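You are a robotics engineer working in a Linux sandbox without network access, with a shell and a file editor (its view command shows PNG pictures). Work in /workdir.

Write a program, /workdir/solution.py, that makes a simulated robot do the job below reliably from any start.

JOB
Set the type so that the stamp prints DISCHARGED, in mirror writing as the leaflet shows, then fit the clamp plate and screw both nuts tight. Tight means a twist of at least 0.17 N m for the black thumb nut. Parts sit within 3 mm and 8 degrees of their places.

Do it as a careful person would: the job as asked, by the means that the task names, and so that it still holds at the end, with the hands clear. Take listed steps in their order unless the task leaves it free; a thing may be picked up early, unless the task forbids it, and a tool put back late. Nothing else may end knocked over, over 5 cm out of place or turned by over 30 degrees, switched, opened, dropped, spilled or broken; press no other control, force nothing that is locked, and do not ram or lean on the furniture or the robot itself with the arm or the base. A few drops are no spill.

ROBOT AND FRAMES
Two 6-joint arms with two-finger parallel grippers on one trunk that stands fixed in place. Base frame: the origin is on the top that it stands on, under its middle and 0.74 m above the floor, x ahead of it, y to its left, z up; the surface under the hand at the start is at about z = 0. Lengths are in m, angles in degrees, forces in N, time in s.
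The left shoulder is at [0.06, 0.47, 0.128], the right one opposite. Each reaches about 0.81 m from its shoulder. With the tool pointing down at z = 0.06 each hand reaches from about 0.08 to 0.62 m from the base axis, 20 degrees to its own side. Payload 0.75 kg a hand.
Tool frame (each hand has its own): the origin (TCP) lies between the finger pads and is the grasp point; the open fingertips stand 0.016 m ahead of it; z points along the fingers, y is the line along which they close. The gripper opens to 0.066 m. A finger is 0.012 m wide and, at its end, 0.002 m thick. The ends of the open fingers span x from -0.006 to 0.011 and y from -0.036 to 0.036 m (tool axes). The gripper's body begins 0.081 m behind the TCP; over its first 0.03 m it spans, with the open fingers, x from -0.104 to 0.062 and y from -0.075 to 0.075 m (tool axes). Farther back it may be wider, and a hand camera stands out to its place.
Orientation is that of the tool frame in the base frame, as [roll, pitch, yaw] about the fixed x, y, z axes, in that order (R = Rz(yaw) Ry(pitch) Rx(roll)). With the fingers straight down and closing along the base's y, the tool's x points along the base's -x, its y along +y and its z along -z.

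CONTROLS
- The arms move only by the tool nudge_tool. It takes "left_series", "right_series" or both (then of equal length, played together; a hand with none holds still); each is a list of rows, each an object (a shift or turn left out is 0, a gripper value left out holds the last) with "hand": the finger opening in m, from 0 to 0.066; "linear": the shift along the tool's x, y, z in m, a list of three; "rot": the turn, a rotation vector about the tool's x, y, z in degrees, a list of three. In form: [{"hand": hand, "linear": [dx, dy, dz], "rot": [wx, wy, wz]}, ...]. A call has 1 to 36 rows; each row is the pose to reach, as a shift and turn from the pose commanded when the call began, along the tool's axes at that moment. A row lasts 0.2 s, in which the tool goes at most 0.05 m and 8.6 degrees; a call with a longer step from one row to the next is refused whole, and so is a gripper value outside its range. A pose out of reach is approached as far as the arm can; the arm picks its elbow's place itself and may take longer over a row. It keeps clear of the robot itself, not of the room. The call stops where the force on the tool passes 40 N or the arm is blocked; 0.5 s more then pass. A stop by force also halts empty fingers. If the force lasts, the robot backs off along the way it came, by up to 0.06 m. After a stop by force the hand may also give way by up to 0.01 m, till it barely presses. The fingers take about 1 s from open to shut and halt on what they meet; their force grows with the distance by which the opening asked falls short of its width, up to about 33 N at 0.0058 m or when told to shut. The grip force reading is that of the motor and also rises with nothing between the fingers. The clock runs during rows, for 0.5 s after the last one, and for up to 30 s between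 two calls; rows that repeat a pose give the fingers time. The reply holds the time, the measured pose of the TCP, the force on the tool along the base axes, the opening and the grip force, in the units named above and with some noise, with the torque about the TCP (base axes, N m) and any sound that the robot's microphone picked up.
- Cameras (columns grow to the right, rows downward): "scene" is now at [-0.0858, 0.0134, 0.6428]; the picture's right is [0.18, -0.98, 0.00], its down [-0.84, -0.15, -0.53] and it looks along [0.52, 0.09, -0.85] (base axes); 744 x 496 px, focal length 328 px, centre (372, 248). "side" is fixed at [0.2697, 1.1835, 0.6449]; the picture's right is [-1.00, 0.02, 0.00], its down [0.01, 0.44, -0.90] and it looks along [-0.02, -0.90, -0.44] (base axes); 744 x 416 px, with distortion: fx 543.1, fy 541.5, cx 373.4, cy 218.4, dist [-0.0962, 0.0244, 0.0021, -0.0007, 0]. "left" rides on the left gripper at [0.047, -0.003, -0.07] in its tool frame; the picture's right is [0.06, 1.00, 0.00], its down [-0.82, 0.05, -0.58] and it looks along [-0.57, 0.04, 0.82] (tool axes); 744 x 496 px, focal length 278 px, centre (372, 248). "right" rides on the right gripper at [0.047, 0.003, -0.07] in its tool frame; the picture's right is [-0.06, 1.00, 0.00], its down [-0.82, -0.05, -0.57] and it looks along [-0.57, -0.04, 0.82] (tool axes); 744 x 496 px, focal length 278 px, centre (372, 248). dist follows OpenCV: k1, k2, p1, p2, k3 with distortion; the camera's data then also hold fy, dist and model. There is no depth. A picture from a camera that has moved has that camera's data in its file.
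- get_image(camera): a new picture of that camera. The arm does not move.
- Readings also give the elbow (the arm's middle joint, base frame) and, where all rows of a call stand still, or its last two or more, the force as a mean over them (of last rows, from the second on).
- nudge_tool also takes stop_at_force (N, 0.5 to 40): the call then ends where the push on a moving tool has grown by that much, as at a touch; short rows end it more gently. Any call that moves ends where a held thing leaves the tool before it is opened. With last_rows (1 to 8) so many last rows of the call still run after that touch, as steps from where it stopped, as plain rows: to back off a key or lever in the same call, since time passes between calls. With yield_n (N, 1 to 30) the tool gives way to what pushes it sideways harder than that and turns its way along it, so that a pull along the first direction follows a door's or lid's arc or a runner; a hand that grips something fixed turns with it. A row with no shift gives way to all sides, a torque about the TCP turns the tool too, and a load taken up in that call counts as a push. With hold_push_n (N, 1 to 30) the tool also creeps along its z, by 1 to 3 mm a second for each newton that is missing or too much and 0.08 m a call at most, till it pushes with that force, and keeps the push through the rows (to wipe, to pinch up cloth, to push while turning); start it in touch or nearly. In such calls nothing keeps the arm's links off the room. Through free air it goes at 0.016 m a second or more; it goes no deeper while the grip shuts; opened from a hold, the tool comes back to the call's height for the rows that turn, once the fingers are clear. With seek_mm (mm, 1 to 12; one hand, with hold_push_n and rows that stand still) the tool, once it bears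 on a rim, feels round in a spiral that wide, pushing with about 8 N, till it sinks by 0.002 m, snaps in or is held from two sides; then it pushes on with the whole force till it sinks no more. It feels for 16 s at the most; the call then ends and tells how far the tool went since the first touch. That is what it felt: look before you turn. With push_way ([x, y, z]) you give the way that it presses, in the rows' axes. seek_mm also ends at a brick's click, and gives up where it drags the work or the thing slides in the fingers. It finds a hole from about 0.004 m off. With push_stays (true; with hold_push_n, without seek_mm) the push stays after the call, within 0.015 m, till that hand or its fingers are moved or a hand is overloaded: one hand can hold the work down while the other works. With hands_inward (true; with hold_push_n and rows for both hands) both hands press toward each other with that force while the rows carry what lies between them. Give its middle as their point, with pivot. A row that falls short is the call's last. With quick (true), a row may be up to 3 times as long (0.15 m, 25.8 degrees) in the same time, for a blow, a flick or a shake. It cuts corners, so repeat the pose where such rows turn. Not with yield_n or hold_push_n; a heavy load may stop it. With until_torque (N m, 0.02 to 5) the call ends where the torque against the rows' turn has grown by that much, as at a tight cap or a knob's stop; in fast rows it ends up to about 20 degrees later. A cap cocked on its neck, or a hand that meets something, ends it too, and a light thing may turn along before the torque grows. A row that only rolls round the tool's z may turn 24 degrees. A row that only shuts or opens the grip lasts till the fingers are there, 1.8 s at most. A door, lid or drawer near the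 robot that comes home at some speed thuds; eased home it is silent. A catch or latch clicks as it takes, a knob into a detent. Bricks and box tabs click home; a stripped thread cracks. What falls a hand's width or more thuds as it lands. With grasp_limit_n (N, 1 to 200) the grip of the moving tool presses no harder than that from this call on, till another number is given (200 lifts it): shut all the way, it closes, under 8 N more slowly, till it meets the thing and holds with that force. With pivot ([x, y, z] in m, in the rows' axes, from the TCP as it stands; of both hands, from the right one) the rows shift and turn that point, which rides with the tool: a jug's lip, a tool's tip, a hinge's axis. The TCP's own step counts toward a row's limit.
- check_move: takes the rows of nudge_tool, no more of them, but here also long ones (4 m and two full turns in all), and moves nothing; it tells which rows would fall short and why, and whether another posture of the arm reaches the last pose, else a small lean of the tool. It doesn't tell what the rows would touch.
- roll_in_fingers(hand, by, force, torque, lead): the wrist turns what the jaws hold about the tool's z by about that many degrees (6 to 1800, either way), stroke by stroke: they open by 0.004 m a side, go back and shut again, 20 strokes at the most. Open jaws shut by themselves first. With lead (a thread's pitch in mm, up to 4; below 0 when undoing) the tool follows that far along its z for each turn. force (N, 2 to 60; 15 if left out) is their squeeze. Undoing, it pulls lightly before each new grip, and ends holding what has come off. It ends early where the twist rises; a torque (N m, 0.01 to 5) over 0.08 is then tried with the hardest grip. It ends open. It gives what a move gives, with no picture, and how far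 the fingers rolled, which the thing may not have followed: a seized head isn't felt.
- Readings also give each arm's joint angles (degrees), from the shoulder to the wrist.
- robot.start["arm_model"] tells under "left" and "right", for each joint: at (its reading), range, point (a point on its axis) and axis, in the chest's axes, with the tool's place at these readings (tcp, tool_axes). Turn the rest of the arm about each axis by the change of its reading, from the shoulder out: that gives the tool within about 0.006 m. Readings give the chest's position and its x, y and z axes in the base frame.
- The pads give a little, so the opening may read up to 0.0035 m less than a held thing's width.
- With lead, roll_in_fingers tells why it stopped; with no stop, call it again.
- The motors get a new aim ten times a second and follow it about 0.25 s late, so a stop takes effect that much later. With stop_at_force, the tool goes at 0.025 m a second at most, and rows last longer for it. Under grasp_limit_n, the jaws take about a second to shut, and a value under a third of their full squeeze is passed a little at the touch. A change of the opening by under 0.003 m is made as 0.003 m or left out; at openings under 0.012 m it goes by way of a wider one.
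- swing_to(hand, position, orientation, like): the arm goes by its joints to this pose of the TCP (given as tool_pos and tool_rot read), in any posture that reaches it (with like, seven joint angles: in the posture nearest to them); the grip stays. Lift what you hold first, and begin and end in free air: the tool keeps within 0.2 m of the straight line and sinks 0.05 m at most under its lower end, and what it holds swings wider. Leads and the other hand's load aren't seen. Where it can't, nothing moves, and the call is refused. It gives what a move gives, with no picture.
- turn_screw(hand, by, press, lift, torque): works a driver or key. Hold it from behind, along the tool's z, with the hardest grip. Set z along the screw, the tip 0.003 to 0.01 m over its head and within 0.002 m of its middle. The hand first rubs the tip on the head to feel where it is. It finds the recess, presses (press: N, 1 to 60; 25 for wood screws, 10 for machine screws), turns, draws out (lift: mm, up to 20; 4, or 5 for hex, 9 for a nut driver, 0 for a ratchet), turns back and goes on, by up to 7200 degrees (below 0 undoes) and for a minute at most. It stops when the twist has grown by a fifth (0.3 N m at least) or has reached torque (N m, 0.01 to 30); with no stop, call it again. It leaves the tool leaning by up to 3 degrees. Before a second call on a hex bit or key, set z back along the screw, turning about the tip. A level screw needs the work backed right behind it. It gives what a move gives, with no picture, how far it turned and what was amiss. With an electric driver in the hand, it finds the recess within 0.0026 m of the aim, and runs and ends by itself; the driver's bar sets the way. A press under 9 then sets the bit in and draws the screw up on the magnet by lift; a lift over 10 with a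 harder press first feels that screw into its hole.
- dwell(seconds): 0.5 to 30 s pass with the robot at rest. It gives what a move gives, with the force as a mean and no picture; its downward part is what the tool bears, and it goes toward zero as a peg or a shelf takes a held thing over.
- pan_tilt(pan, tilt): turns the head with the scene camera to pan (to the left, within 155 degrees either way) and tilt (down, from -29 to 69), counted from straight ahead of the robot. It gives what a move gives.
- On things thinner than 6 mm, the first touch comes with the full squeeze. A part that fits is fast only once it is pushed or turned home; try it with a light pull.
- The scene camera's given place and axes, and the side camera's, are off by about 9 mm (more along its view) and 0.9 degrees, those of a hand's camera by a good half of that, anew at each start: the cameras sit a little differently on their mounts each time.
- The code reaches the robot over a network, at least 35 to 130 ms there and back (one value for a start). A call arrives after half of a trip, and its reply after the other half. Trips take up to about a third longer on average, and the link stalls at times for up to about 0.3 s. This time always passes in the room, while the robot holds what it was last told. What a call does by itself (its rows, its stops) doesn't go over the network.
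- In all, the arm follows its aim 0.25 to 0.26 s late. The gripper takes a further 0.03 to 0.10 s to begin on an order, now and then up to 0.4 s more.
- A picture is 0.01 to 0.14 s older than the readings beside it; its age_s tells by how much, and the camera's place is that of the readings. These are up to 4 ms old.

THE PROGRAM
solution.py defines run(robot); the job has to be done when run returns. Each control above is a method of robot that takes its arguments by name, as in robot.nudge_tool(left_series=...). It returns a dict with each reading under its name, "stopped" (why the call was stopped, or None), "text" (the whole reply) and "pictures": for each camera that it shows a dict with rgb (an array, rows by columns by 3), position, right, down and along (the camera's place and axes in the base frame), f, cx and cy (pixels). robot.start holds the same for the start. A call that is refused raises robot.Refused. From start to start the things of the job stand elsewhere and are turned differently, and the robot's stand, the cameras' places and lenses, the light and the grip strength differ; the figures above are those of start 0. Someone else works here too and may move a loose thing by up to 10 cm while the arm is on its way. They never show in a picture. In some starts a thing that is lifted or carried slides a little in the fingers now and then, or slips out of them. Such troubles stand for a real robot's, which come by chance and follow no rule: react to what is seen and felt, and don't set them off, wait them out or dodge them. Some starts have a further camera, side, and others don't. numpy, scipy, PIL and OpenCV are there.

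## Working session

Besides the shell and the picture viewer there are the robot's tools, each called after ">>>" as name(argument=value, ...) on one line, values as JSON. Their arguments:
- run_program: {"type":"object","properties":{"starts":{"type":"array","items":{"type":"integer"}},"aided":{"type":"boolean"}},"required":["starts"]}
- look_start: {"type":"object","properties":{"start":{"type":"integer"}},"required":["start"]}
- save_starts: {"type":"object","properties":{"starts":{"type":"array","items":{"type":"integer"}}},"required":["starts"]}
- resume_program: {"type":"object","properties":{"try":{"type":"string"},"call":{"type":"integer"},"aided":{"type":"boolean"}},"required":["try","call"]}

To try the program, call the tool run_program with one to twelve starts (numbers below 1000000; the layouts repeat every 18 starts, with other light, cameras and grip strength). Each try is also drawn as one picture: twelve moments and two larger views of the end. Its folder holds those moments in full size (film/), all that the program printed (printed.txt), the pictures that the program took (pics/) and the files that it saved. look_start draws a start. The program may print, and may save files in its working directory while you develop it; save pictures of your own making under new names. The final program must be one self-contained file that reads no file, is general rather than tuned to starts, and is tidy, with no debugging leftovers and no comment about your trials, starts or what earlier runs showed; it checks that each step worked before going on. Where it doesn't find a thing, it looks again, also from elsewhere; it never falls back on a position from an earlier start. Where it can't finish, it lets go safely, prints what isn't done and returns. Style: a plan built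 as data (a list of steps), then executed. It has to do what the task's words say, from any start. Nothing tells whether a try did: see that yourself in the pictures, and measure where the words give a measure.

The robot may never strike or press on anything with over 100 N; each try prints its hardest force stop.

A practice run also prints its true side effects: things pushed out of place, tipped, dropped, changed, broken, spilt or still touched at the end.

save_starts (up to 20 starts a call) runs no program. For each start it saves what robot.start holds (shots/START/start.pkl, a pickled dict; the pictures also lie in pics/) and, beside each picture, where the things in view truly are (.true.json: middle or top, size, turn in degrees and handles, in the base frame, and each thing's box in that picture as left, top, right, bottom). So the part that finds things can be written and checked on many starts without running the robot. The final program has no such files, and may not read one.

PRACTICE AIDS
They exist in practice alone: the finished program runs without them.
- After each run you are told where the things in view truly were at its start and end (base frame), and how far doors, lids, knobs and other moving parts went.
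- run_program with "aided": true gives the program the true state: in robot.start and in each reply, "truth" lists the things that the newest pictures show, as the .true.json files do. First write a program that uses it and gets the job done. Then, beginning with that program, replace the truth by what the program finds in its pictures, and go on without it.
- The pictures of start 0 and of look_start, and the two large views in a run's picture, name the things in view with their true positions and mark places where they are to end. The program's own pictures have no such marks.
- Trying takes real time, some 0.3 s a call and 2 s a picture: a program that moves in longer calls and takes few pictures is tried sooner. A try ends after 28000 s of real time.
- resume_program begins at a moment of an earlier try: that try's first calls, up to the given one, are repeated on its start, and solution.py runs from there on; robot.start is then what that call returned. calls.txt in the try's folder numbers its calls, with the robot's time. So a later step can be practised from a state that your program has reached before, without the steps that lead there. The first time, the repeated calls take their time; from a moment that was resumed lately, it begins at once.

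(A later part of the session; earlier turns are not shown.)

```bash
cd /workdir && cat parts/d_find.py parts/e_grips.py
```

```text
# ---------------------------------------------------------------- finding the loose parts

def arc(u, v, wide, high, start, end):
    angles = np.radians(np.linspace(start, end, 18))
    return list(zip(u + wide * np.cos(angles), v + high * np.sin(angles)))


# The strokes of the raised letters as (y, x) in a slug's frame: its origin under the foot, x to the letter's top.
STROKES = {
    "A": [[(-3.6, -5.6), (0, 5.6), (3.6, -5.6)], [(-2.3, -2.2), (2.3, -2.2)]],
    "C": [arc(0, 0, 3.6, 5.6, 42, 318)],
    "D": [[(-3.6, -5.6), (-3.6, 5.6), *arc(-0.5, 0, 4.1, 5.6, 90, -90), (-3.6, -5.6)]],
    "E": [[(3.6, 5.6), (-3.6, 5.6), (-3.6, -5.6), (3.6, -5.6)], [(-3.6, 0), (2.2, 0)]],
    "G": [[*arc(0, 0, 3.6, 5.6, 42, 352), (0.5, -0.8)]],
    "H": [[(-3.6, -5.6), (-3.6, 5.6)], [(3.6, -5.6), (3.6, 5.6)], [(-3.6, 0), (3.6, 0)]],
    "I": [[(0, -5.6), (0, 5.6)], [(-2.2, 5.6), (2.2, 5.6)], [(-2.2, -5.6), (2.2, -5.6)]],
    "N": [[(-3.6, -5.6), (-3.6, 5.6), (3.6, -5.6), (3.6, 5.6)]],
    "R": [[(-3.6, -5.6), (-3.6, 5.6), *arc(0.4, 2.6, 3.2, 3, 90, -90), (-3.6, -0.4)], [(0, -0.4), (3.6, -5.6)]],
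    "S": [[*arc(0, 2.8, 3.6, 2.8, 20, 270), *arc(0, -2.8, 3.6, 2.8, 90, -160)]],
    "T": [[(-3.6, 5.6), (3.6, 5.6)], [(0, 5.6), (0, -5.6)]],
}
SYMMETRIC = "HINS"
LETTER_Z = 29.0

SLUG = Solid([box((-11, 11), (-5.5, 5.5), (0, 8)), box((-8, 8), (-5.5, 5.5), (8, 27.5))], step=1.5)
NUT_WIDTH, NUT_HEIGHT = 24.0, 12.5
NUT = Solid([box((-x, x), (-y, y), (0, NUT_HEIGHT), 0) for x, y, *_ in ring(0, 0, 0, 12.1, 24)[1:6]],
            [ring(0, 0, NUT_HEIGHT, 12.2, 40), ring(0, 0, 0.7, 12.2, 40), ring(0, 0, NUT_HEIGHT, 3.6, 12)])
PLATE = Solid([box((s * 9, s * 19), (-68.5, 68.5), (0, 5)) for s in (1, -1)]
              + [box((-19, 19), (s * 68.5, s * 110), (0, 5)) for s in (1, -1)],
              [ring(0, s * STUD_Y, 5, 3.3) for s in (1, -1)])
SOLIDS = {"slug": SLUG, "nut": NUT, "plate": PLATE}
HOLDER_HULL = np.array(list(itertools.product((-19, 19), (-112, 112), (60, 80))))

# How a part can rest on level ground: its pose there, and the height of the outline that shows from above.
RESTS = [("slug", shift(z=5.5) @ turn(x=90) @ shift(z=-14), 11.0),
         ("slug", shift(z=10) @ turn(y=98.7) @ shift(z=-14), 18.0),
         ("nut", np.eye(4), NUT_HEIGHT)]
PLATE_HOME = shift(110, 0, 18)
# The levels on which parts are looked for, each with its ranges in x and y.
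GROUNDS = [(BOARD_TOP, (-145, 185), (-360, 360)), (0, (-240, 290), (-520, 520)), (23, (70, 150), (-130, 130)),
           (SLOT_FLOOR, (-40, 40), (-130, 130)), (SLOT_RIM, (-40, 40), (-100, 100))]


def lettered_slug(letter):
    """A slug's solid with the edges of its raised letter."""
    middle = np.vstack([line((a[1], a[0], 0), (b[1], b[0], 0), int(4 * norm(np.subtract(a, b))) + 1)
                        for stroke in STROKES[letter] for a, b in zip(stroke, stroke[1:])
                        if norm(np.subtract(a, b)) > 0.01])
    aside = np.c_[np.cross(middle[::5, 3:], (0, 0, 1)), 0 * middle[::5, 3:]]
    outline = np.vstack([middle[::5] + aside, middle[::5] - aside])
    outline = outline[norm(outline[:, None, :3] - middle[:, :3], axis=2).min(1) > 0.9]
    core = [box((x - 0.65, x + 0.65), (y - 0.65, y + 0.65), (27.5, 30), 0) for x, y in middle[::4, :2]]
    return Solid([*SLUG.boxes, *core], [outline + (0, 0, z, 0, 0, 0) for z in (27.6, 30)], step=1.5)


class Part:
    """A loose part where it was last seen."""

    def __init__(self, kind, pose, letter=None):
        self.kind, self.pose, self.letter, self.solid = kind, pose, letter, SOLIDS[kind]
        self.score, self.fitted = 0.0, False

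    def at(self, pose):
        return Part(self.kind, pose, self.letter)

    @property
    def corners(self):
        return apply(self.pose, [c for b in self.solid.boxes for c in itertools.product(b[0:6:3], b[1:6:3], b[2:6:3])])

    @property
    def middle(self):
        return apply(self.pose, (0, 0, self.solid.boxes[:, 5].max() / 2))

    @property
    def upright(self):
        return lean(self.pose) < 30


def on_board(x, y, margin=0.0):
    return BOARD_X[0] + margin < x < BOARD_X[1] - margin and abs(y) < BOARD_Y - margin


def can_rest(x, y, ground):
    """Whether a part's middle can be at this place with a ground of this height under it."""
    if ground > 60:
        return abs(x) < 18 and (abs(y) < 78 if ground > SLOT_FLOOR else abs(y) < 112)
    if ground:
        return on_board(x, y, -4)
    return not on_board(x, y, -2) and not (x > 175 and abs(y) < 190)


def redness(view):
    red, green, blue = np.moveaxis(cv2.GaussianBlur(view.rgb.astype(np.float32), (0, 0), 0.5), 2, 0)
    return np.maximum((red - green - 1.5 * abs(green - blue)) / (red + 25), 0)


def top_view(views, x, y, z, scale):
    """The level z within the ranges x and y as seen from straight above, pieced together from the nearest views."""
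    size = np.round(scale * np.r_[np.ptp(x), np.ptp(y)]).astype(int)
    xs, ys = ((np.arange(n) - (n - 1) / 2) / scale for n in size)
    xs, ys = np.float32(np.mean(x) + xs), np.float32(np.mean(y) - ys)
    to_board = np.array([[1 / scale, 0, xs[0]], [0, -1 / scale, ys[0]], [0, 0, z], [0, 0, 1]])
    total, weights = np.zeros((size[1], size[0], 4), np.float32), np.zeros(size[::-1], np.float32)
    for view in views:
        if view.layers is None:
            view.layers = np.dstack([view.rgb.astype(np.float32), redness(view)])
        usable = np.pad(view.free[1:-1, 1:-1], 1)
        if z < 60:
            cv2.fillConvexPoly(usable, cv2.convexHull(view.project(HOLDER_HULL).astype(np.int32)), 0)
        lens = np.c_[view.focal * np.eye(3, 2), np.r_[(view.size - 1) / 2, 1]]
        warp = lens @ inv(view.pose)[:3] @ to_board
        layers, weight = (cv2.warpPerspective(a, warp, size, flags=cv2.INTER_LINEAR | cv2.WARP_INVERSE_MAP)
                          for a in (view.layers, np.minimum(cv2.distanceTransform(usable, cv2.DIST_L2, 3), 12)))
        eye = np.float32(view.pose[:3, 3])
        nearness = 4e4 / ((xs - eye[0]) ** 2 + (ys[:, None] - eye[1]) ** 2 + (eye[2] - np.float32(z)) ** 2)
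        ahead = warp[2, 0] * np.arange(size[0]) + warp[2, 1] * np.arange(size[1])[:, None] + warp[2, 2] > 0
        weight *= weight * nearness ** 4 * ahead
        total += layers * weight[..., None]
        weights += weight
    total /= weights[..., None] + 1e-9
    top = View(total[..., :3], 1e4 * scale, shift(np.mean(x), np.mean(y), z + 1e4) @ turn(x=180))
    top.free = cv2.erode(np.uint8(weights > 0.01), np.ones((5, 5)))
    top.layers = total
    return top


def summits(values, radius, least, count):
    """The pixels of the highest local maxima."""
    rows, columns = np.nonzero((values >= cv2.dilate(values, np.ones((2 * radius + 1,) * 2))) & (values > least))
    return np.c_[columns, rows][np.argsort(-values[rows, columns])[:count]]


def letter_template(letter, yaw):
    """A letter from above on 40 x 40 pixels of half a millimetre, with zero mean and unit norm."""
    canvas = np.zeros((160, 160), np.float32)
    for stroke in STROKES[letter]:
        points = np.array(stroke)[:, ::-1] @ turn(z=yaw)[:2, :2].T * (8, -8) + 79.5
        cv2.polylines(canvas, [np.round(points * 16).astype(np.int32)], False, 1, 17, shift=4)
    canvas = cv2.GaussianBlur(canvas, (0, 0), 4).reshape(40, 4, 40, 4).mean((1, 3)).ravel()
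    return (canvas - canvas.mean()) / norm(canvas - canvas.mean())


READINGS = [(letter, yaw) for letter in STROKES for yaw in range(0, 180 if letter in SYMMETRIC else 360, 6)]
TEMPLATES = np.array([letter_template(*reading) for reading in READINGS])


def read_letter(views, x, y, z, reach=4):
    """The letter near this point: the slug's pose, the letter, how well it fits and its lead over other readings."""
    span = np.array([-10 - reach, 10 + reach])
    windows = np.lib.stride_tricks.sliding_window_view(top_view(views, x + span, y + span, z, 2).layers[..., 3], (40, 40))
    windows = windows.reshape(-1, 1600) - windows.mean((2, 3)).reshape(-1, 1)
    matches = windows @ TEMPLATES.T / np.sqrt((windows ** 2).sum(1, keepdims=True) + 0.1)
    window, best = np.unravel_index(matches.argmax(), matches.shape)
    letter, yaw = READINGS[best]
    rivals = [k for k, (other, turned) in enumerate(READINGS)
              if other != letter or abs(wrap(turned - yaw, 180 if letter in SYMMETRIC else 360)) > 40]
    row, column = divmod(window, 4 * reach + 1)
    pose = shift(x + column / 2 - reach, y - row / 2 + reach, z - LETTER_Z) @ turn(z=yaw)
    return pose, letter, matches.max(), matches.max() - matches[:, rivals].max()


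def best_views(views, point, count):
    """The nearest views that show the surroundings of a point."""
    if len(views) == 1:
        return views
    around = point + np.array([(0, 0, 0), (10, 0, 0), (-10, 0, 0), (0, 10, 0), (0, -10, 0)])
    showing = [view for view in views if view.shows(view.project(around)).sum() >= 4
               and not hidden(BOARD.boxes, view.pose[:3, 3], around[:1])[0]]
    return sorted(showing, key=lambda view: norm(view.pose[:3, 3] - point))[:count]


def fit_resting(part, views, mm=2.0, degrees=6.0, stages=((5, 2), (3, 1), (3, 0.6)), count=3):
    """Refines the pose of a part that rests on something level."""
    carry = adjoint(inv(part.pose) @ shift(*part.middle))
    covariance = carry @ spread((mm, mm, 0.5), (0.7, 0.7, degrees)) @ carry.T
    sightings = [(part.solid, view) for view in best_views(views, part.middle, count)]
    part.pose, part.score, _ = fit(sightings, part.pose, covariance, stages)
    return part


def upright_slug(views, x, y, ground, reach=4):
    pose, letter, match, lead = read_letter(views, x, y, ground + LETTER_Z, reach)
    if match < 0.78:
        return None
    slug = fit_resting(Part("slug", pose, letter if lead > 0.035 else None), views, 0.7, 3, ((3, 1), (3, 0.6)))
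    slug.score += match - 0.6
    return slug if slug.score > 0.55 else None


def outline_matches(top, solid, rest, yaws):
    """For each pixel of a top view: how well a solid's outline fits there at best, and at which yaw."""
    maps = np.pad(top.edge_map(1.3), ((0, 0), (25, 25), (25, 25)))
    (width, height), middle = top.size, top.pose[:2, 3]
    best, turned = np.full((height, width), -1, np.float32), np.zeros((height, width), np.float32)
    blank = View(np.zeros((51, 51, 3)), top.focal, top.pose)
    for yaw in yaws:
        _, pixels, normals = blank.edges(solid, shift(*middle) @ turn(z=yaw) @ rest)
        directions = np.round(np.arctan2(normals[:, 1], normals[:, 0]) / np.pi * 8).astype(int) % 8
        total = np.zeros_like(best)
        for direction, (u, v) in zip(directions, np.round(pixels).astype(int)):
            total += maps[direction, v:v + height, u:u + width]
        total /= len(pixels)
        turned[total > best] = yaw
        best = np.maximum(best, total)
    return best, turned


def red_tip(slug, views):
    """How much redder a lying slug is at its letter's end than at its foot."""
    ends = [apply(slug.pose, list(itertools.product(range(-6, 7), (-4, -2, 0, 2, 4), (z, z + 1)))) for z in (28.5, -2)]
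    differences = [0.0]
    for view in best_views(views, slug.middle, 6):
        pixels = [np.clip(view.project(end) + 0.5, 0, view.size - 1).astype(int) for end in ends]
        letter, foot = (np.percentile(view.layers[p[:, 1], p[:, 0], 3], 85) for p in pixels)
        differences.append(letter - foot)
    return max(differences) + min(differences)


def resting_parts(views, ground, kind, rest, height):
    """The parts that rest on one ground in one way, found by their outline."""
    level, x, y = ground
    top = top_view(views, x, y, level + height, 1)
    flips = (0, 180) if kind == "slug" else (0,)
    matches, turned = outline_matches(top, SOLIDS[kind], rest, range(0, 360, 10) if kind == "slug" else [0])
    places = [(top.on_level(p, level + height)[:2], turned[p[1], p[0]]) for p in summits(matches, 6, 0.1, 400)]
    for (place, yaw), flip in itertools.product([p for p in places if can_rest(*p[0], level)][:25], flips):
        part = fit_resting(Part(kind, shift(*place, level) @ turn(z=yaw + flip) @ rest), views)
        if kind == "slug" and part.score > 0.3:
            red = red_tip(part, views)
            like_fixture = level > 20 or min(norm(place - pocket) for pocket in POCKETS) < 14
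            part.score += np.clip(red, -0.15, 0.1) - like_fixture * (0.25 if red < 0.12 else 0.12)
        if part.score > (0.5 if kind == "slug" else 0.45):
            yield part


def find_parts(views, known=()):
    """All slugs and nuts that the views show, other than the known ones."""
    found = []
    for ground in GROUNDS:
        level, x, y = ground
        top = top_view(views, x, y, level + LETTER_Z, 1)
        strokes = cv2.morphologyEx(top.layers[..., 3], cv2.MORPH_TOPHAT, np.ones((6, 6)))
        places = [top.on_level(pixel, level + LETTER_Z)[:2]
                  for pixel in summits(cv2.GaussianBlur(strokes, (0, 0), 4.5), 7, 0.012, 60)]
        found += [upright_slug(views, *place, level) for place in places if can_rest(*place, level)]
        for rest in RESTS:
            found += resting_parts(views, ground, *rest)
    parts = list(known)
    for part in sorted(filter(None, found), key=lambda part: -part.score):
        gaps = [(part.middle - other.middle) * (1, 1, 0.3) for other in parts if other.kind != "plate"]
        if all(norm(gap) > (11 if part.letter and abs(gap[2]) < 1 else 16) for gap in gaps):
            parts.append(part)
    return parts[len(known):]


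def nut_seat(sign):
    return shift(0, sign * STUD_Y, PLATE_TOP)


def nuts_on_studs(views):
    """The nuts that are on a stud, however far down."""
    for sign in (1, -1):
        nuts = [fit_resting(Part("nut", shift(z=z) @ nut_seat(sign)), views, 0.7) for z in (0, 2, 4, 6, 8)]
        nut = max(nuts, key=lambda nut: nut.score)
        if nut.score > 0.35:
            nut.fitted = True
            yield nut


def find_plate(views):
    """The clamp plate on its supports, on the board, on the table or on the holder, or None."""
    searches = [(PLATE_HOME, 12, range(-6, 7, 3))]
    searches += [(shift(0, 0, z), 12, range(-6, 7, 3)) for z in (COLLAR_TOP, STUD_TOP, SLOT_FLOOR + 30)]
    searches += [(shift(x, y, z), 70, range(0, 180, 5)) for z in (BOARD_TOP, PLATE_HOME[2, 3], 2)
                 for x, y in itertools.product((-90, 40, 170), (0, -140, 140, -280, 280))]
    best = None
    for count, (centre, reach, yaws) in enumerate(searches):
        x, y, z = centre[:3, 3]
        top = top_view(views, (x - 190, x + 190), (y - 190, y + 190), z + 5, 1)
        moves = shifts(*[np.arange(-reach, reach + 1, 2)] * 2, 0)
        guess = max((scan(PLATE, top, centre @ turn(z=yaw), moves) for yaw in yaws), key=lambda guess: guess[0])[1]
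        plate = fit_resting(Part("plate", guess), views, degrees=2, count=5)
        if brass_share(plate, top) > 0.5 and (best is None or plate.score > best.score):
            best = plate
        if best and best.score > 0.55 and count in (0, 3):
            break
    return best if best and best.score > 0.4 else None


def brass_share(plate, top):
    """How much of the plate's face is yellow in a top view."""
    face = apply(plate.pose, list(itertools.product((-14, 14), range(-104, 105, 8), (5,))))
    pixels = np.clip(top.project(face) + 0.5, 0, top.size - 1).astype(int)
    red, green, blue = top.rgb[pixels[:, 1], pixels[:, 0]].T
    return np.mean((green - blue > 0.25 * red) & (green - blue > 0.8 * (red - green)))


# ---------------------------------------------------------------- room for the gripper, and ways to hold a part

def grid(x, y, z, step):
    return list(itertools.product(*(np.linspace(*r, int(np.ptp(r) / step) + 2 - (r[0] == r[1])) for r in (x, y, z))))


FINGER_POINTS = np.array([p for d in (0, 4, 8, 13, 19, 26, 34, 42) for p in
                          grid((-1.2 - 0.364 * d, 8.6 + 0.2 * d), (0, 1.7 + 0.444 * d), (FINGER_TIP - d,) * 2, 7)]
                         + grid((-22, 18), (10, 42), (-60, -30), 14))
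BODY_POINTS = np.array(grid((-35, 35), (-75, 75), (-90, -62), 16) + grid((-104, -50), (-25, 25), (-130, -86), 20)
                       + grid((40, 55), (-11, 11), (-90, -74), 20) + grid((-35, 35), (-35, 35), (-235, -115), 36))
FIXTURES = np.array([box(BOARD_X, (-BOARD_Y, BOARD_Y), (-20, BOARD_TOP)), box((-999, 999), (-999, 999), (-50, 0)),
                     box((-21, 21), (-112, 112), (0, SLOT_FLOOR)), box((-16, 16), (-70, 70), (0, SLOT_RIM))]
                    + [box((x - 14.6, x + 14.6), (y - 9.1, y + 9.1), (0, 13)) for x, y in POCKETS]
                    + [b for s in (1, -1) for b in (box((-30, 30), (s * 73, s * 117), (0, 64)),
                                                    box((-5, 5), (s * 93, s * 103), (0, STUD_TOP)),
                                                    box((83, 137), (s * 54, s * 66), (0, 18)),
                                                    box((106, 114), (s * 186, s * 194), (0, 18)))]
                    + [box((163 + 0.68 * z, 370), (-213, 213), (0, z + 13)) for z in range(0, 270, 13)])
FINGER_ENDS = [(-1.2, 0, FINGER_TIP), (8.6, 0, FINGER_TIP)]
PINCH = shift(z=9)
# Grips on the plate: how far from its middle, and the tool's pitch.
PLATE_GRIPS = [(0, 0), (0, -15), (0, 15), (19, 0), (-19, 0), (0, -28), (0, 28), (19, -28), (-19, 28)]


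def distances(points, boxes):
    """Each point's signed distance from the nearest box."""
    outside = np.maximum(boxes[:, :3] - points[:, None], points[:, None] - boxes[:, 3:6])
    return (norm(np.maximum(outside, 0), axis=2) + np.minimum(outside.max(2), 0)).min(1)


def clearance(tool, opening, parts):
    """The room that is left round the gripper beyond a margin that grows with the distance from its tips."""
    fingers = FINGER_POINTS + (0, opening / 2, 0)
    local = np.vstack([fingers, fingers * (1, -1, 1), BODY_POINTS])
    points = apply(tool, local)
    near = (FIXTURES[:, :3] < points.max(0) + 15).all(1) & (FIXTURES[:, 3:6] > points.min(0) - 15).all(1)
    near[1] = True
    room = distances(points, FIXTURES[near])
    for part in parts:
        if part.kind == "plate" or norm(part.middle - tool[:3, 3]) < 220:
            boxes = part.solid.boxes + (0, 0, 0, 0, 0, 2.5 * (part.kind == "slug"), 0)
            room = np.minimum(room, distances(apply(inv(part.pose), points), boxes))
    return (room - 1 - 0.04 * (FINGER_TIP - local[:, 2])).min()


class Grip:
    """An arm's hold on a part: the part's pose in the tool frame, and the part's axis along which the jaws close."""

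    def __init__(self, arm, part, tool, axis, width, play):
        self.arm, self.part, self.axis, self.width, self.opening = arm, part, axis, width, width + play
        self.held = inv(tool) @ part.pose

    def tool_for(self, pose):
        return pose @ inv(self.held)

    def close_on(self, pose):
        """Takes a part's pose in the tool frame and squares and centres it as the closing jaws do."""
        axis = pose[:3, self.axis] * np.sign(pose[1, self.axis])
        middle = self.part.at(pose).middle
        square = exp6(np.r_[0, 0, 0, np.cross(axis, (0, 1, 0)) * (self.part.kind != "nut")])
        self.held = shift(*middle * (1, 0, 1)) @ square @ shift(*-middle) @ pose

    def measure(self, solid, views, guess, along, down, tip):
        """The held pose near a guess that views in the tool frame show, and its score. The jaws leave three ways free."""
        carry = adjoint(inv(guess) @ PINCH)
        covariance = carry @ spread((along, 0.15, down), (0.4, tip, 0.3)) @ carry.T
        return fit([(solid, view) for view in views], guess, covariance, FINE)[:2]


def holds(part, pitches):
    """Tool poses on a part, the plainest first, each with the closing axis, the width and the play of the jaws."""
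    def down_to(tool, height):
        return shift(z=height + part.corners[:, 2].min() - apply(tool, FINGER_ENDS)[:, 2].min()) @ tool

    if part.kind == "plate":
        for height, (aside, pitch), flip in itertools.product((-3, 0.8), PLATE_GRIPS, (0, 180)):
            tool = part.pose @ turn(z=flip) @ hanging(0, aside, 2.5, -90, pitch) @ shift(-3.5, 0, -9)
            yield down_to(tool, height), 0, 38, 10
    elif part.kind == "nut":
        for pitch, play, yaw in itertools.product(pitches, (10, 6), range(0, 360, 20)):
            tool = hanging(*part.middle, yaw, pitch) @ shift(-2 * bool(pitch), 0, -12)
            yield down_to(tool, 3.5), 0, NUT_WIDTH, play
    else:
        for pitch, play, (axis, width), flip in itertools.product(pitches, (10, 6), enumerate((16, 11, 30)), (0, 180)):
            if abs(part.pose[2, axis]) > 0.4:
                continue
            for height in (24.25,) if part.upright else ((19, 23, 15), (19, 23, 15, 10), (15,))[axis]:
                tool = hanging(*apply(part.pose, (0, 0, height)), heading(part.pose, axis) - 90 + flip, pitch)
                tool = tool @ shift(-0.3 if part.upright and abs(pitch) < 25 else -3, 0, -9)
                tool = max(tool, down_to(tool, 2), key=lambda pose: pose[2, 3])
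                _, across, along = apply(inv(part.pose) @ tool, FINGER_POINTS).T
                if axis or along[abs(across) < 6.5].min(initial=99) > 9.8:
                    yield tool, axis, width, play


def free_spots(parts, near, giver, takers):
    """Places on the board and the table with room to put a part, which one arm reaches and one of some others."""
    spots = np.array([(x, y, BOARD_TOP * on_board(x, y) + 0.5) for x in range(-175, 240, 15) for y in range(-405, 406, 15)
                      if on_board(x, y, 20) or not on_board(x, y, -40)])
    room = np.minimum(distances(spots, FIXTURES[2:4]) - 25, distances(spots, FIXTURES[4:]))
    for part in parts:
        room = np.minimum(room, distances(apply(inv(part.pose), spots), part.solid.boxes) - 14)
    ranges = [norm((spots - arm.shoulder)[:, :2], axis=1) for arm in (giver, *takers)]
    stretch = np.maximum(ranges[0], np.min(ranges[1:], 0))
    from_post = norm(apply(inv(giver.base), spots)[:, :2], axis=1)
    costs = (0.5 * norm((spots - near)[:, :2], axis=1) - 6 * np.minimum(room, 35) + 120 * (spots[:, 2] < 5)
             + 2 * np.maximum(stretch - 480, 0))
    usable = (room > 19) & (stretch < 590) & (np.min(ranges, 0) > 230) & (from_post > 120)
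    return [spots[k] - (0, 0, 0.5) for k in np.argsort(costs) if usable[k]]
```

```bash
cd /workdir && sed -n 1,280p parts/f_job.py
```

```text
# ---------------------------------------------------------------- the job

PLAIN_PITCHES = (0, -10, 10, -20, 20, -30, 30)
SETTING_PITCHES = (0, -10, 10, -20, 15)
RAISING_PITCHES = (33, -52, -46, 38, -56, 28)
SECOND_TRIES = ((0, 0), (0, 0), (0, 0.7), (0, -0.7), (0, 0), (0.8, 0), (-0.8, 0))
NUT_OPENING = NUT_WIDTH + 10
# Strokes on a nut: squeeze in N, degrees in all and in a row, and the torque in N m that ends them.
RUNNING, TIGHTENING, PROVING = (12, 300, 8.4, 0.06), (200, 36, 2, 0.3), (200, 18, 1, 0.2)


def slot_pose(index):
    return shift(0, (index - 4.5) * SLOT_PITCH, SLOT_FLOOR)


def round_nut(sign):
    """The tool pose in which the fingers take the nut on a stud, however far down it is."""
    return hanging(0, sign * STUD_Y, PLATE_TOP + 3.8 + FINGER_TIP)


def same_letter(pose, letter):
    """The slug poses that print the same as this one."""
    return [pose, pose @ turn(z=180)] if letter in SYMMETRIC else [pose]


class Job:
    def __init__(self, robot):
        self.robot = robot
        self.arms = {side: Arm(robot, side) for side in SIDES}
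        self.parking, self.away = {}, None
        self.parts, self.grip, self.missed_grips = [], None, []
        self.surveys = 0

    # getting to know the arms and the table

    def clear_view(self):
        """Parks both arms beside the board and finds it with the scene camera."""
        for side, sign in zip(SIDES, (1, -1)):
            arm = self.arms[side]
            arm.synchronise()
            arm.move(arm.base @ hanging(300, 470 * sign, 280), opening=66)
            self.parking[side] = arm.q
        for pan, tilt in ((0, 58), (12, 50), (-12, 64)):
            self.robot.pan_tilt(pan=pan, tilt=tilt)
            board, score = board_in_scene(self.robot.get_image(camera="scene")["pictures"]["scene"])
            if score > 0.45:
                for arm in self.arms.values():
                    arm.base = arm.base_prior = inv(shift(*board[:2, 3]) @ turn(z=heading(board)))
                return
        raise Failed("the board is not to be seen")

    def calibrate(self, side):
        """Finds the arm's joint offsets and its camera's mount from pictures of the board and the fingers."""
        arm, sign, views = self.use(self.arms[side]), 1 if side == "left" else -1, []
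        arm.sightings, arm.finger_sightings = [], []
        for x, y, z, yaw, pitch in ((20, 220, 200, 0, 0), (0, 120, 210, -45, 10), (0, 200, 220, -95, 0),
                                    (-30, 180, 180, 40, -12), (40, 170, 190, -60, -10)):
            poses = [hanging(x, sign * (y + out), z, sign * yaw, pitch) for out in range(0, 200, 25)]
            pose = next((pose for pose in poses if arm.solve(pose) is not None), None)
            if pose is not None:
                arm.travel(pose, opening=66)
                views.append(arm.snap())
        if len(views) < 3 or not arm.see_fingers(views):
            raise Failed(f"the {side} camera does not show its fingers")
        for view in views:
            arm.place(view, lost=True)
        if len(arm.sightings) < 3:
            raise Failed(f"the {side} camera does not show the board")

    def use(self, arm):
        """Parks the other arm."""
        if self.away not in (None, arm):
            self.park()
        self.away = arm
        return arm

    def park(self):
        if self.away:
            self.away.travel(self.away.tool_at(self.parking[self.away.side]))
        self.away = None

    def look(self, arm):
        if self.grip:
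            self.grip.part.pose = arm.tool @ self.grip.held
        return arm.place(arm.snap(), self.parts)

    def look_down(self, x, y, z, yaws):
        """A picture whose clear upper part shows this place, taken by the nearer arm that reaches it."""
        for arm in sorted(self.arms.values(), key=lambda arm: norm(arm.shoulder[:2] - (x, y))):
            for out, yaw, pitch in itertools.product(range(0, 200, 20), yaws, (0, -15)):
                pose = hanging(x + out, y, z, yaw * np.sign(arm.shoulder[1]), pitch)
                if norm((pose[:3, 3] - arm.shoulder)[:2]) < 210:
                    continue
                if arm.solve(pose) is not None and clearance(pose, 66, self.parts) > 5:
                    self.use(arm).travel(pose, opening=66)
                    return [self.look(arm)]
                if out > 0 and norm((pose[:3, 3] - arm.shoulder)[:2]) > 300:
                    break
        return []

    def survey(self):
        """Looks over the board and the table, from other places each time. Gives whether the board is in its place."""
        x, y, yaw = ((10, 0, -90), (-45, 30, -75), (70, -25, -100))[self.surveys % 3]
        outermost = 455 if self.surveys else 385
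        strips = range(-outermost, outermost + 1, 70)[::1 if self.away is self.arms["right"] else -1]
        self.surveys += 1
        self.parts = [part for part in self.parts if part.fitted]
        views = [view for strip in strips for view in self.look_down(x, strip + y, 150, (yaw, yaw + 25))]
        if any(part.kind == "plate" for part in self.parts):
            self.parts = [part for part in self.parts if part.kind != "nut"] + list(nuts_on_studs(views))
        self.parts += find_parts(views, self.parts)
        if not any(part.kind == "plate" for part in self.parts):
            self.parts += filter(None, [find_plate(views)])
        return np.median([view.score for view in views]) > 0.55

    # planning

    def others(self, part):
        return [other for other in self.parts if other is not part]

    def grips(self, part, others, pitches, least, suits=lambda grip: True):
        """The grips on a part that an arm reaches and that leave the least room asked for."""
        arms = sorted(self.arms.values(), key=lambda arm: abs(norm((arm.shoulder - part.middle)[:2]) - 300))
        for tool, *jaws in holds(part, pitches):
            if any(apart(tool, missed) < 7 for missed in self.missed_grips):
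                continue
            grips = [grip for grip in (Grip(arm, part, tool, *jaws) for arm in arms) if suits(grip)]
            if grips and clearance(tool, grips[0].opening, others) > least:
                yield from (grip for grip in grips if grip.arm.reaches(tool))

    def deliveries(self, part, others, targets, least=0.0):
        """The grips that take the part straight to one of the target poses, each with that pose."""
        def target_for(grip):
            for target in targets:
                tool = grip.tool_for(target)
                if part.kind == "slug" and (grip.axis != 0 or tool[1, 0] < 0.5):
                    continue
                if grip.arm.reaches(tool) and (part.kind != "nut" or abs(grip.arm.solve(tool)[5]) < 0.6):
                    return target
            return None

        if part.upright or part.kind != "slug":
            pitches = SETTING_PITCHES if part.kind == "slug" else (0,)
            for grip in self.grips(part, others, pitches, least, lambda grip: target_for(grip) is not None):
                yield grip, target_for(grip)

    def spot_for(self, grip, rest, useful, takers, patience=150):
        """A pose, resting in this way, in which the grip can leave its part and from which the job goes on."""
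        others = self.others(grip.part)
        spots = free_spots(others, grip.part.middle, grip.arm, takers)
        for spot, yaw in itertools.product(spots[:20] + spots[20::1 + len(spots) // patience], range(0, 360, 30)):
            pose = shift(*spot) @ turn(z=yaw) @ rest
            tool = grip.tool_for(pose)
            if (grip.arm.reaches(tool) and clearance(tool, grip.opening, others) > 0.2 and useful(pose)
                    and self.allowed(grip, pose)):
                return pose
        return None

    def detours(self, part, targets, least):
        """The grips that bring the part nearer to a direct delivery, each with the pose to leave it in."""
        others, takers = self.others(part), self.arms.values()
        if targets and (part.upright or part.kind != "slug"):
            takers = {grip.arm for grip, _ in self.deliveries(part.at(targets[0]), [], targets, -np.inf)}

        def delivers(pose):
            return not targets or next(self.deliveries(part.at(pose), others, targets, 1.0), None) is not None

        def raisings(lying, room):
            return self.grips(lying, others, RAISING_PITCHES, room,
                              lambda grip: grip.axis < 2 and clearance(grip.tool_for(shift(-500)), 26, []) > 0)

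        if part.upright or part.kind != "slug":
            rest = np.eye(4) if part.upright else turn(x=180) @ shift(z=-2 * part.solid.boxes[0, 5] / 2)
            choices = [(self.grips(part, others, PLAIN_PITCHES, least), rest, delivers)]
        else:
            rest = RESTS[0][1] if abs(part.pose[2, 1]) > 0.7 else RESTS[1][1]
            if rest[2, :2] @ part.pose[2, :2] < 0:
                rest = rest @ turn(z=180)
            choices = [(raisings(part, least), np.eye(4), lambda pose: True),
                       (self.grips(part, others, PLAIN_PITCHES, least), rest,
                        lambda pose: next(raisings(part.at(pose), 0.5), None) is not None)]
        for grips, rest, useful in choices:
            for grip in itertools.islice((grip for grip in grips if self.allowed(grip, part.pose)), 6 if takers else 0):
                pose = self.spot_for(grip, rest, useful, takers)
                if pose is not None:
                    yield grip, pose

    def allowed(self, grip, pose):
        """Whether the robot would bring the grip to where it has its part in this pose."""
        tool = grip.tool_for(pose)
        return self.use(grip.arm).allows(shift(z=55) @ tool, tool)

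    def fetch(self, part, targets):
        """Gets the part into a grip that can bring it to one of the targets, moving it first if need be."""
        for _ in range(4):
            for least in (0.3, -1.5, -4.0):
                for grip, target in self.deliveries(part, self.others(part), targets, least):
                    if self.allowed(grip, part.pose) and self.allowed(grip, target):
                        self.take(grip)
                        return target
                plan = next(self.detours(part, targets, least), None)
                if plan:
                    self.take(plan[0])
                    self.put_down(plan[1])
                    break
            else:
                break
            if not targets and part.upright:
                return None
        self.missed_grips = []
        raise Failed(f"there is no way to take a {part.kind}")

    # handling

    def see_resting(self, part, views):
        """Checks that the part is where it was, and measures it again."""
        seen = fit_resting(part.at(part.pose), views, stages=((8, 3), (5, 2), (3, 1), (3, 0.6)))
        if seen.score < 0.28 or norm(seen.middle - part.middle) > 6:
            raise Failed(f"a {part.kind} is not where it was")
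        part.pose, part.score = seen.pose, seen.score

    def take(self, grip):
        arm, part, views = self.use(grip.arm), grip.part, []
        arm.travel(shift(z=55) @ grip.tool_for(part.pose), opening=grip.opening)
        arm.synchronise()
        for height in (55, 22):
            if views:
                arm.move(shift(z=height) @ grip.tool_for(part.pose))
            views.append(self.look(arm))
            self.see_resting(part, views)
        place = arm.tool @ inv(views[-1].tool) @ part.pose
        tool = grip.tool_for(place)
        arm.settle(shift(z=22) @ tool, mm=(0.8, 1.0, 2.0), degrees=1.5, tries=4)
        self.missed_grips.append(grip.tool_for(part.pose))
        if arm.lower(tool, step=4) > 5:
            raise Failed(f"the fingers do not get down round a {part.kind}")
        if not arm.adrift:
            arm.settle(tool, mm=(1.0, 1.5, 1.3), degrees=2.0, tries=2)
        if not -3.5 < arm.grip(0) - grip.width < 1.5:
            raise Failed(f"the jaws did not close on a {part.kind}")
        self.missed_grips.pop()
        grip.close_on(inv(arm.tool) @ place)
        self.grip = grip
        arm.move(shift(z=35) @ tool, step=8)
        view = arm.between_jaws(self.look_at_held())
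        guess = scan(part.solid, view, grip.held, shifts(np.arange(-2.4, 2.5, 0.3), 0, 0), 1.0)[1]
        grip.held, part.score = grip.measure(part.solid, [view], guess, 1.5, 0.5, 1.0)

    def look_at_held(self):
        if abs(self.grip.arm.opening - self.grip.width) > 4:
            raise Failed(f"a {self.grip.part.kind} has slipped out of the fingers")
        return self.look(self.grip.arm)

    def still_held(self, view):
        """Whether the view shows the part in the fingers about as it was last measured."""
        grip = self.grip
        held, score = grip.measure(grip.part.solid, [grip.arm.between_jaws(view)], grip.held, 0.4, 0.3, 0.6)
        moved = norm(grip.part.at(held).corners - grip.part.at(grip.held).corners, axis=1).max()
        if score < (0.17 if grip.part.kind == "nut" else 0.25) or moved > 1.2:
            return False
        grip.held, grip.part.score = held, score
        return True

    def study_held(self):
        """Measures a part that has slid in the fingers, against plain ground and in changing light."""
        grip, arm, part = self.grip, self.grip.arm, self.grip.part
        sign, views = np.sign(arm.shoulder[1]), []
        for yaw, pitch in ((-90, 0), (-50, 15), (-10, -10)):
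            poses = [hanging(0, sign * y, 175, sign * yaw, pitch) for y in range(180, 400, 25)]
            arm.travel(next(pose for pose in poses if arm.solve(pose) is not None))
            views.append(arm.between_jaws(self.look_at_held()))
        solid = lettered_slug(part.letter) if part.letter else part.solid
        slides = shifts(np.arange(-8, 8.1, 0.5), 0, np.arange(-5, 12.1, 0.5))
        tips = [PINCH @ turn(y=tip) @ inv(PINCH) for tip in ((0,) if part.kind == "nut" else range(-36, 37, 3))]
        guesses = [(grip.held, 0.03)]
        for view in views:
            scans = [scan(solid, view, tip @ grip.held, slides, 1.0) for tip in tips]
            guesses += [(pose, 0.0) for _, pose in sorted(scans, key=lambda found: -found[0])[:4]]
```

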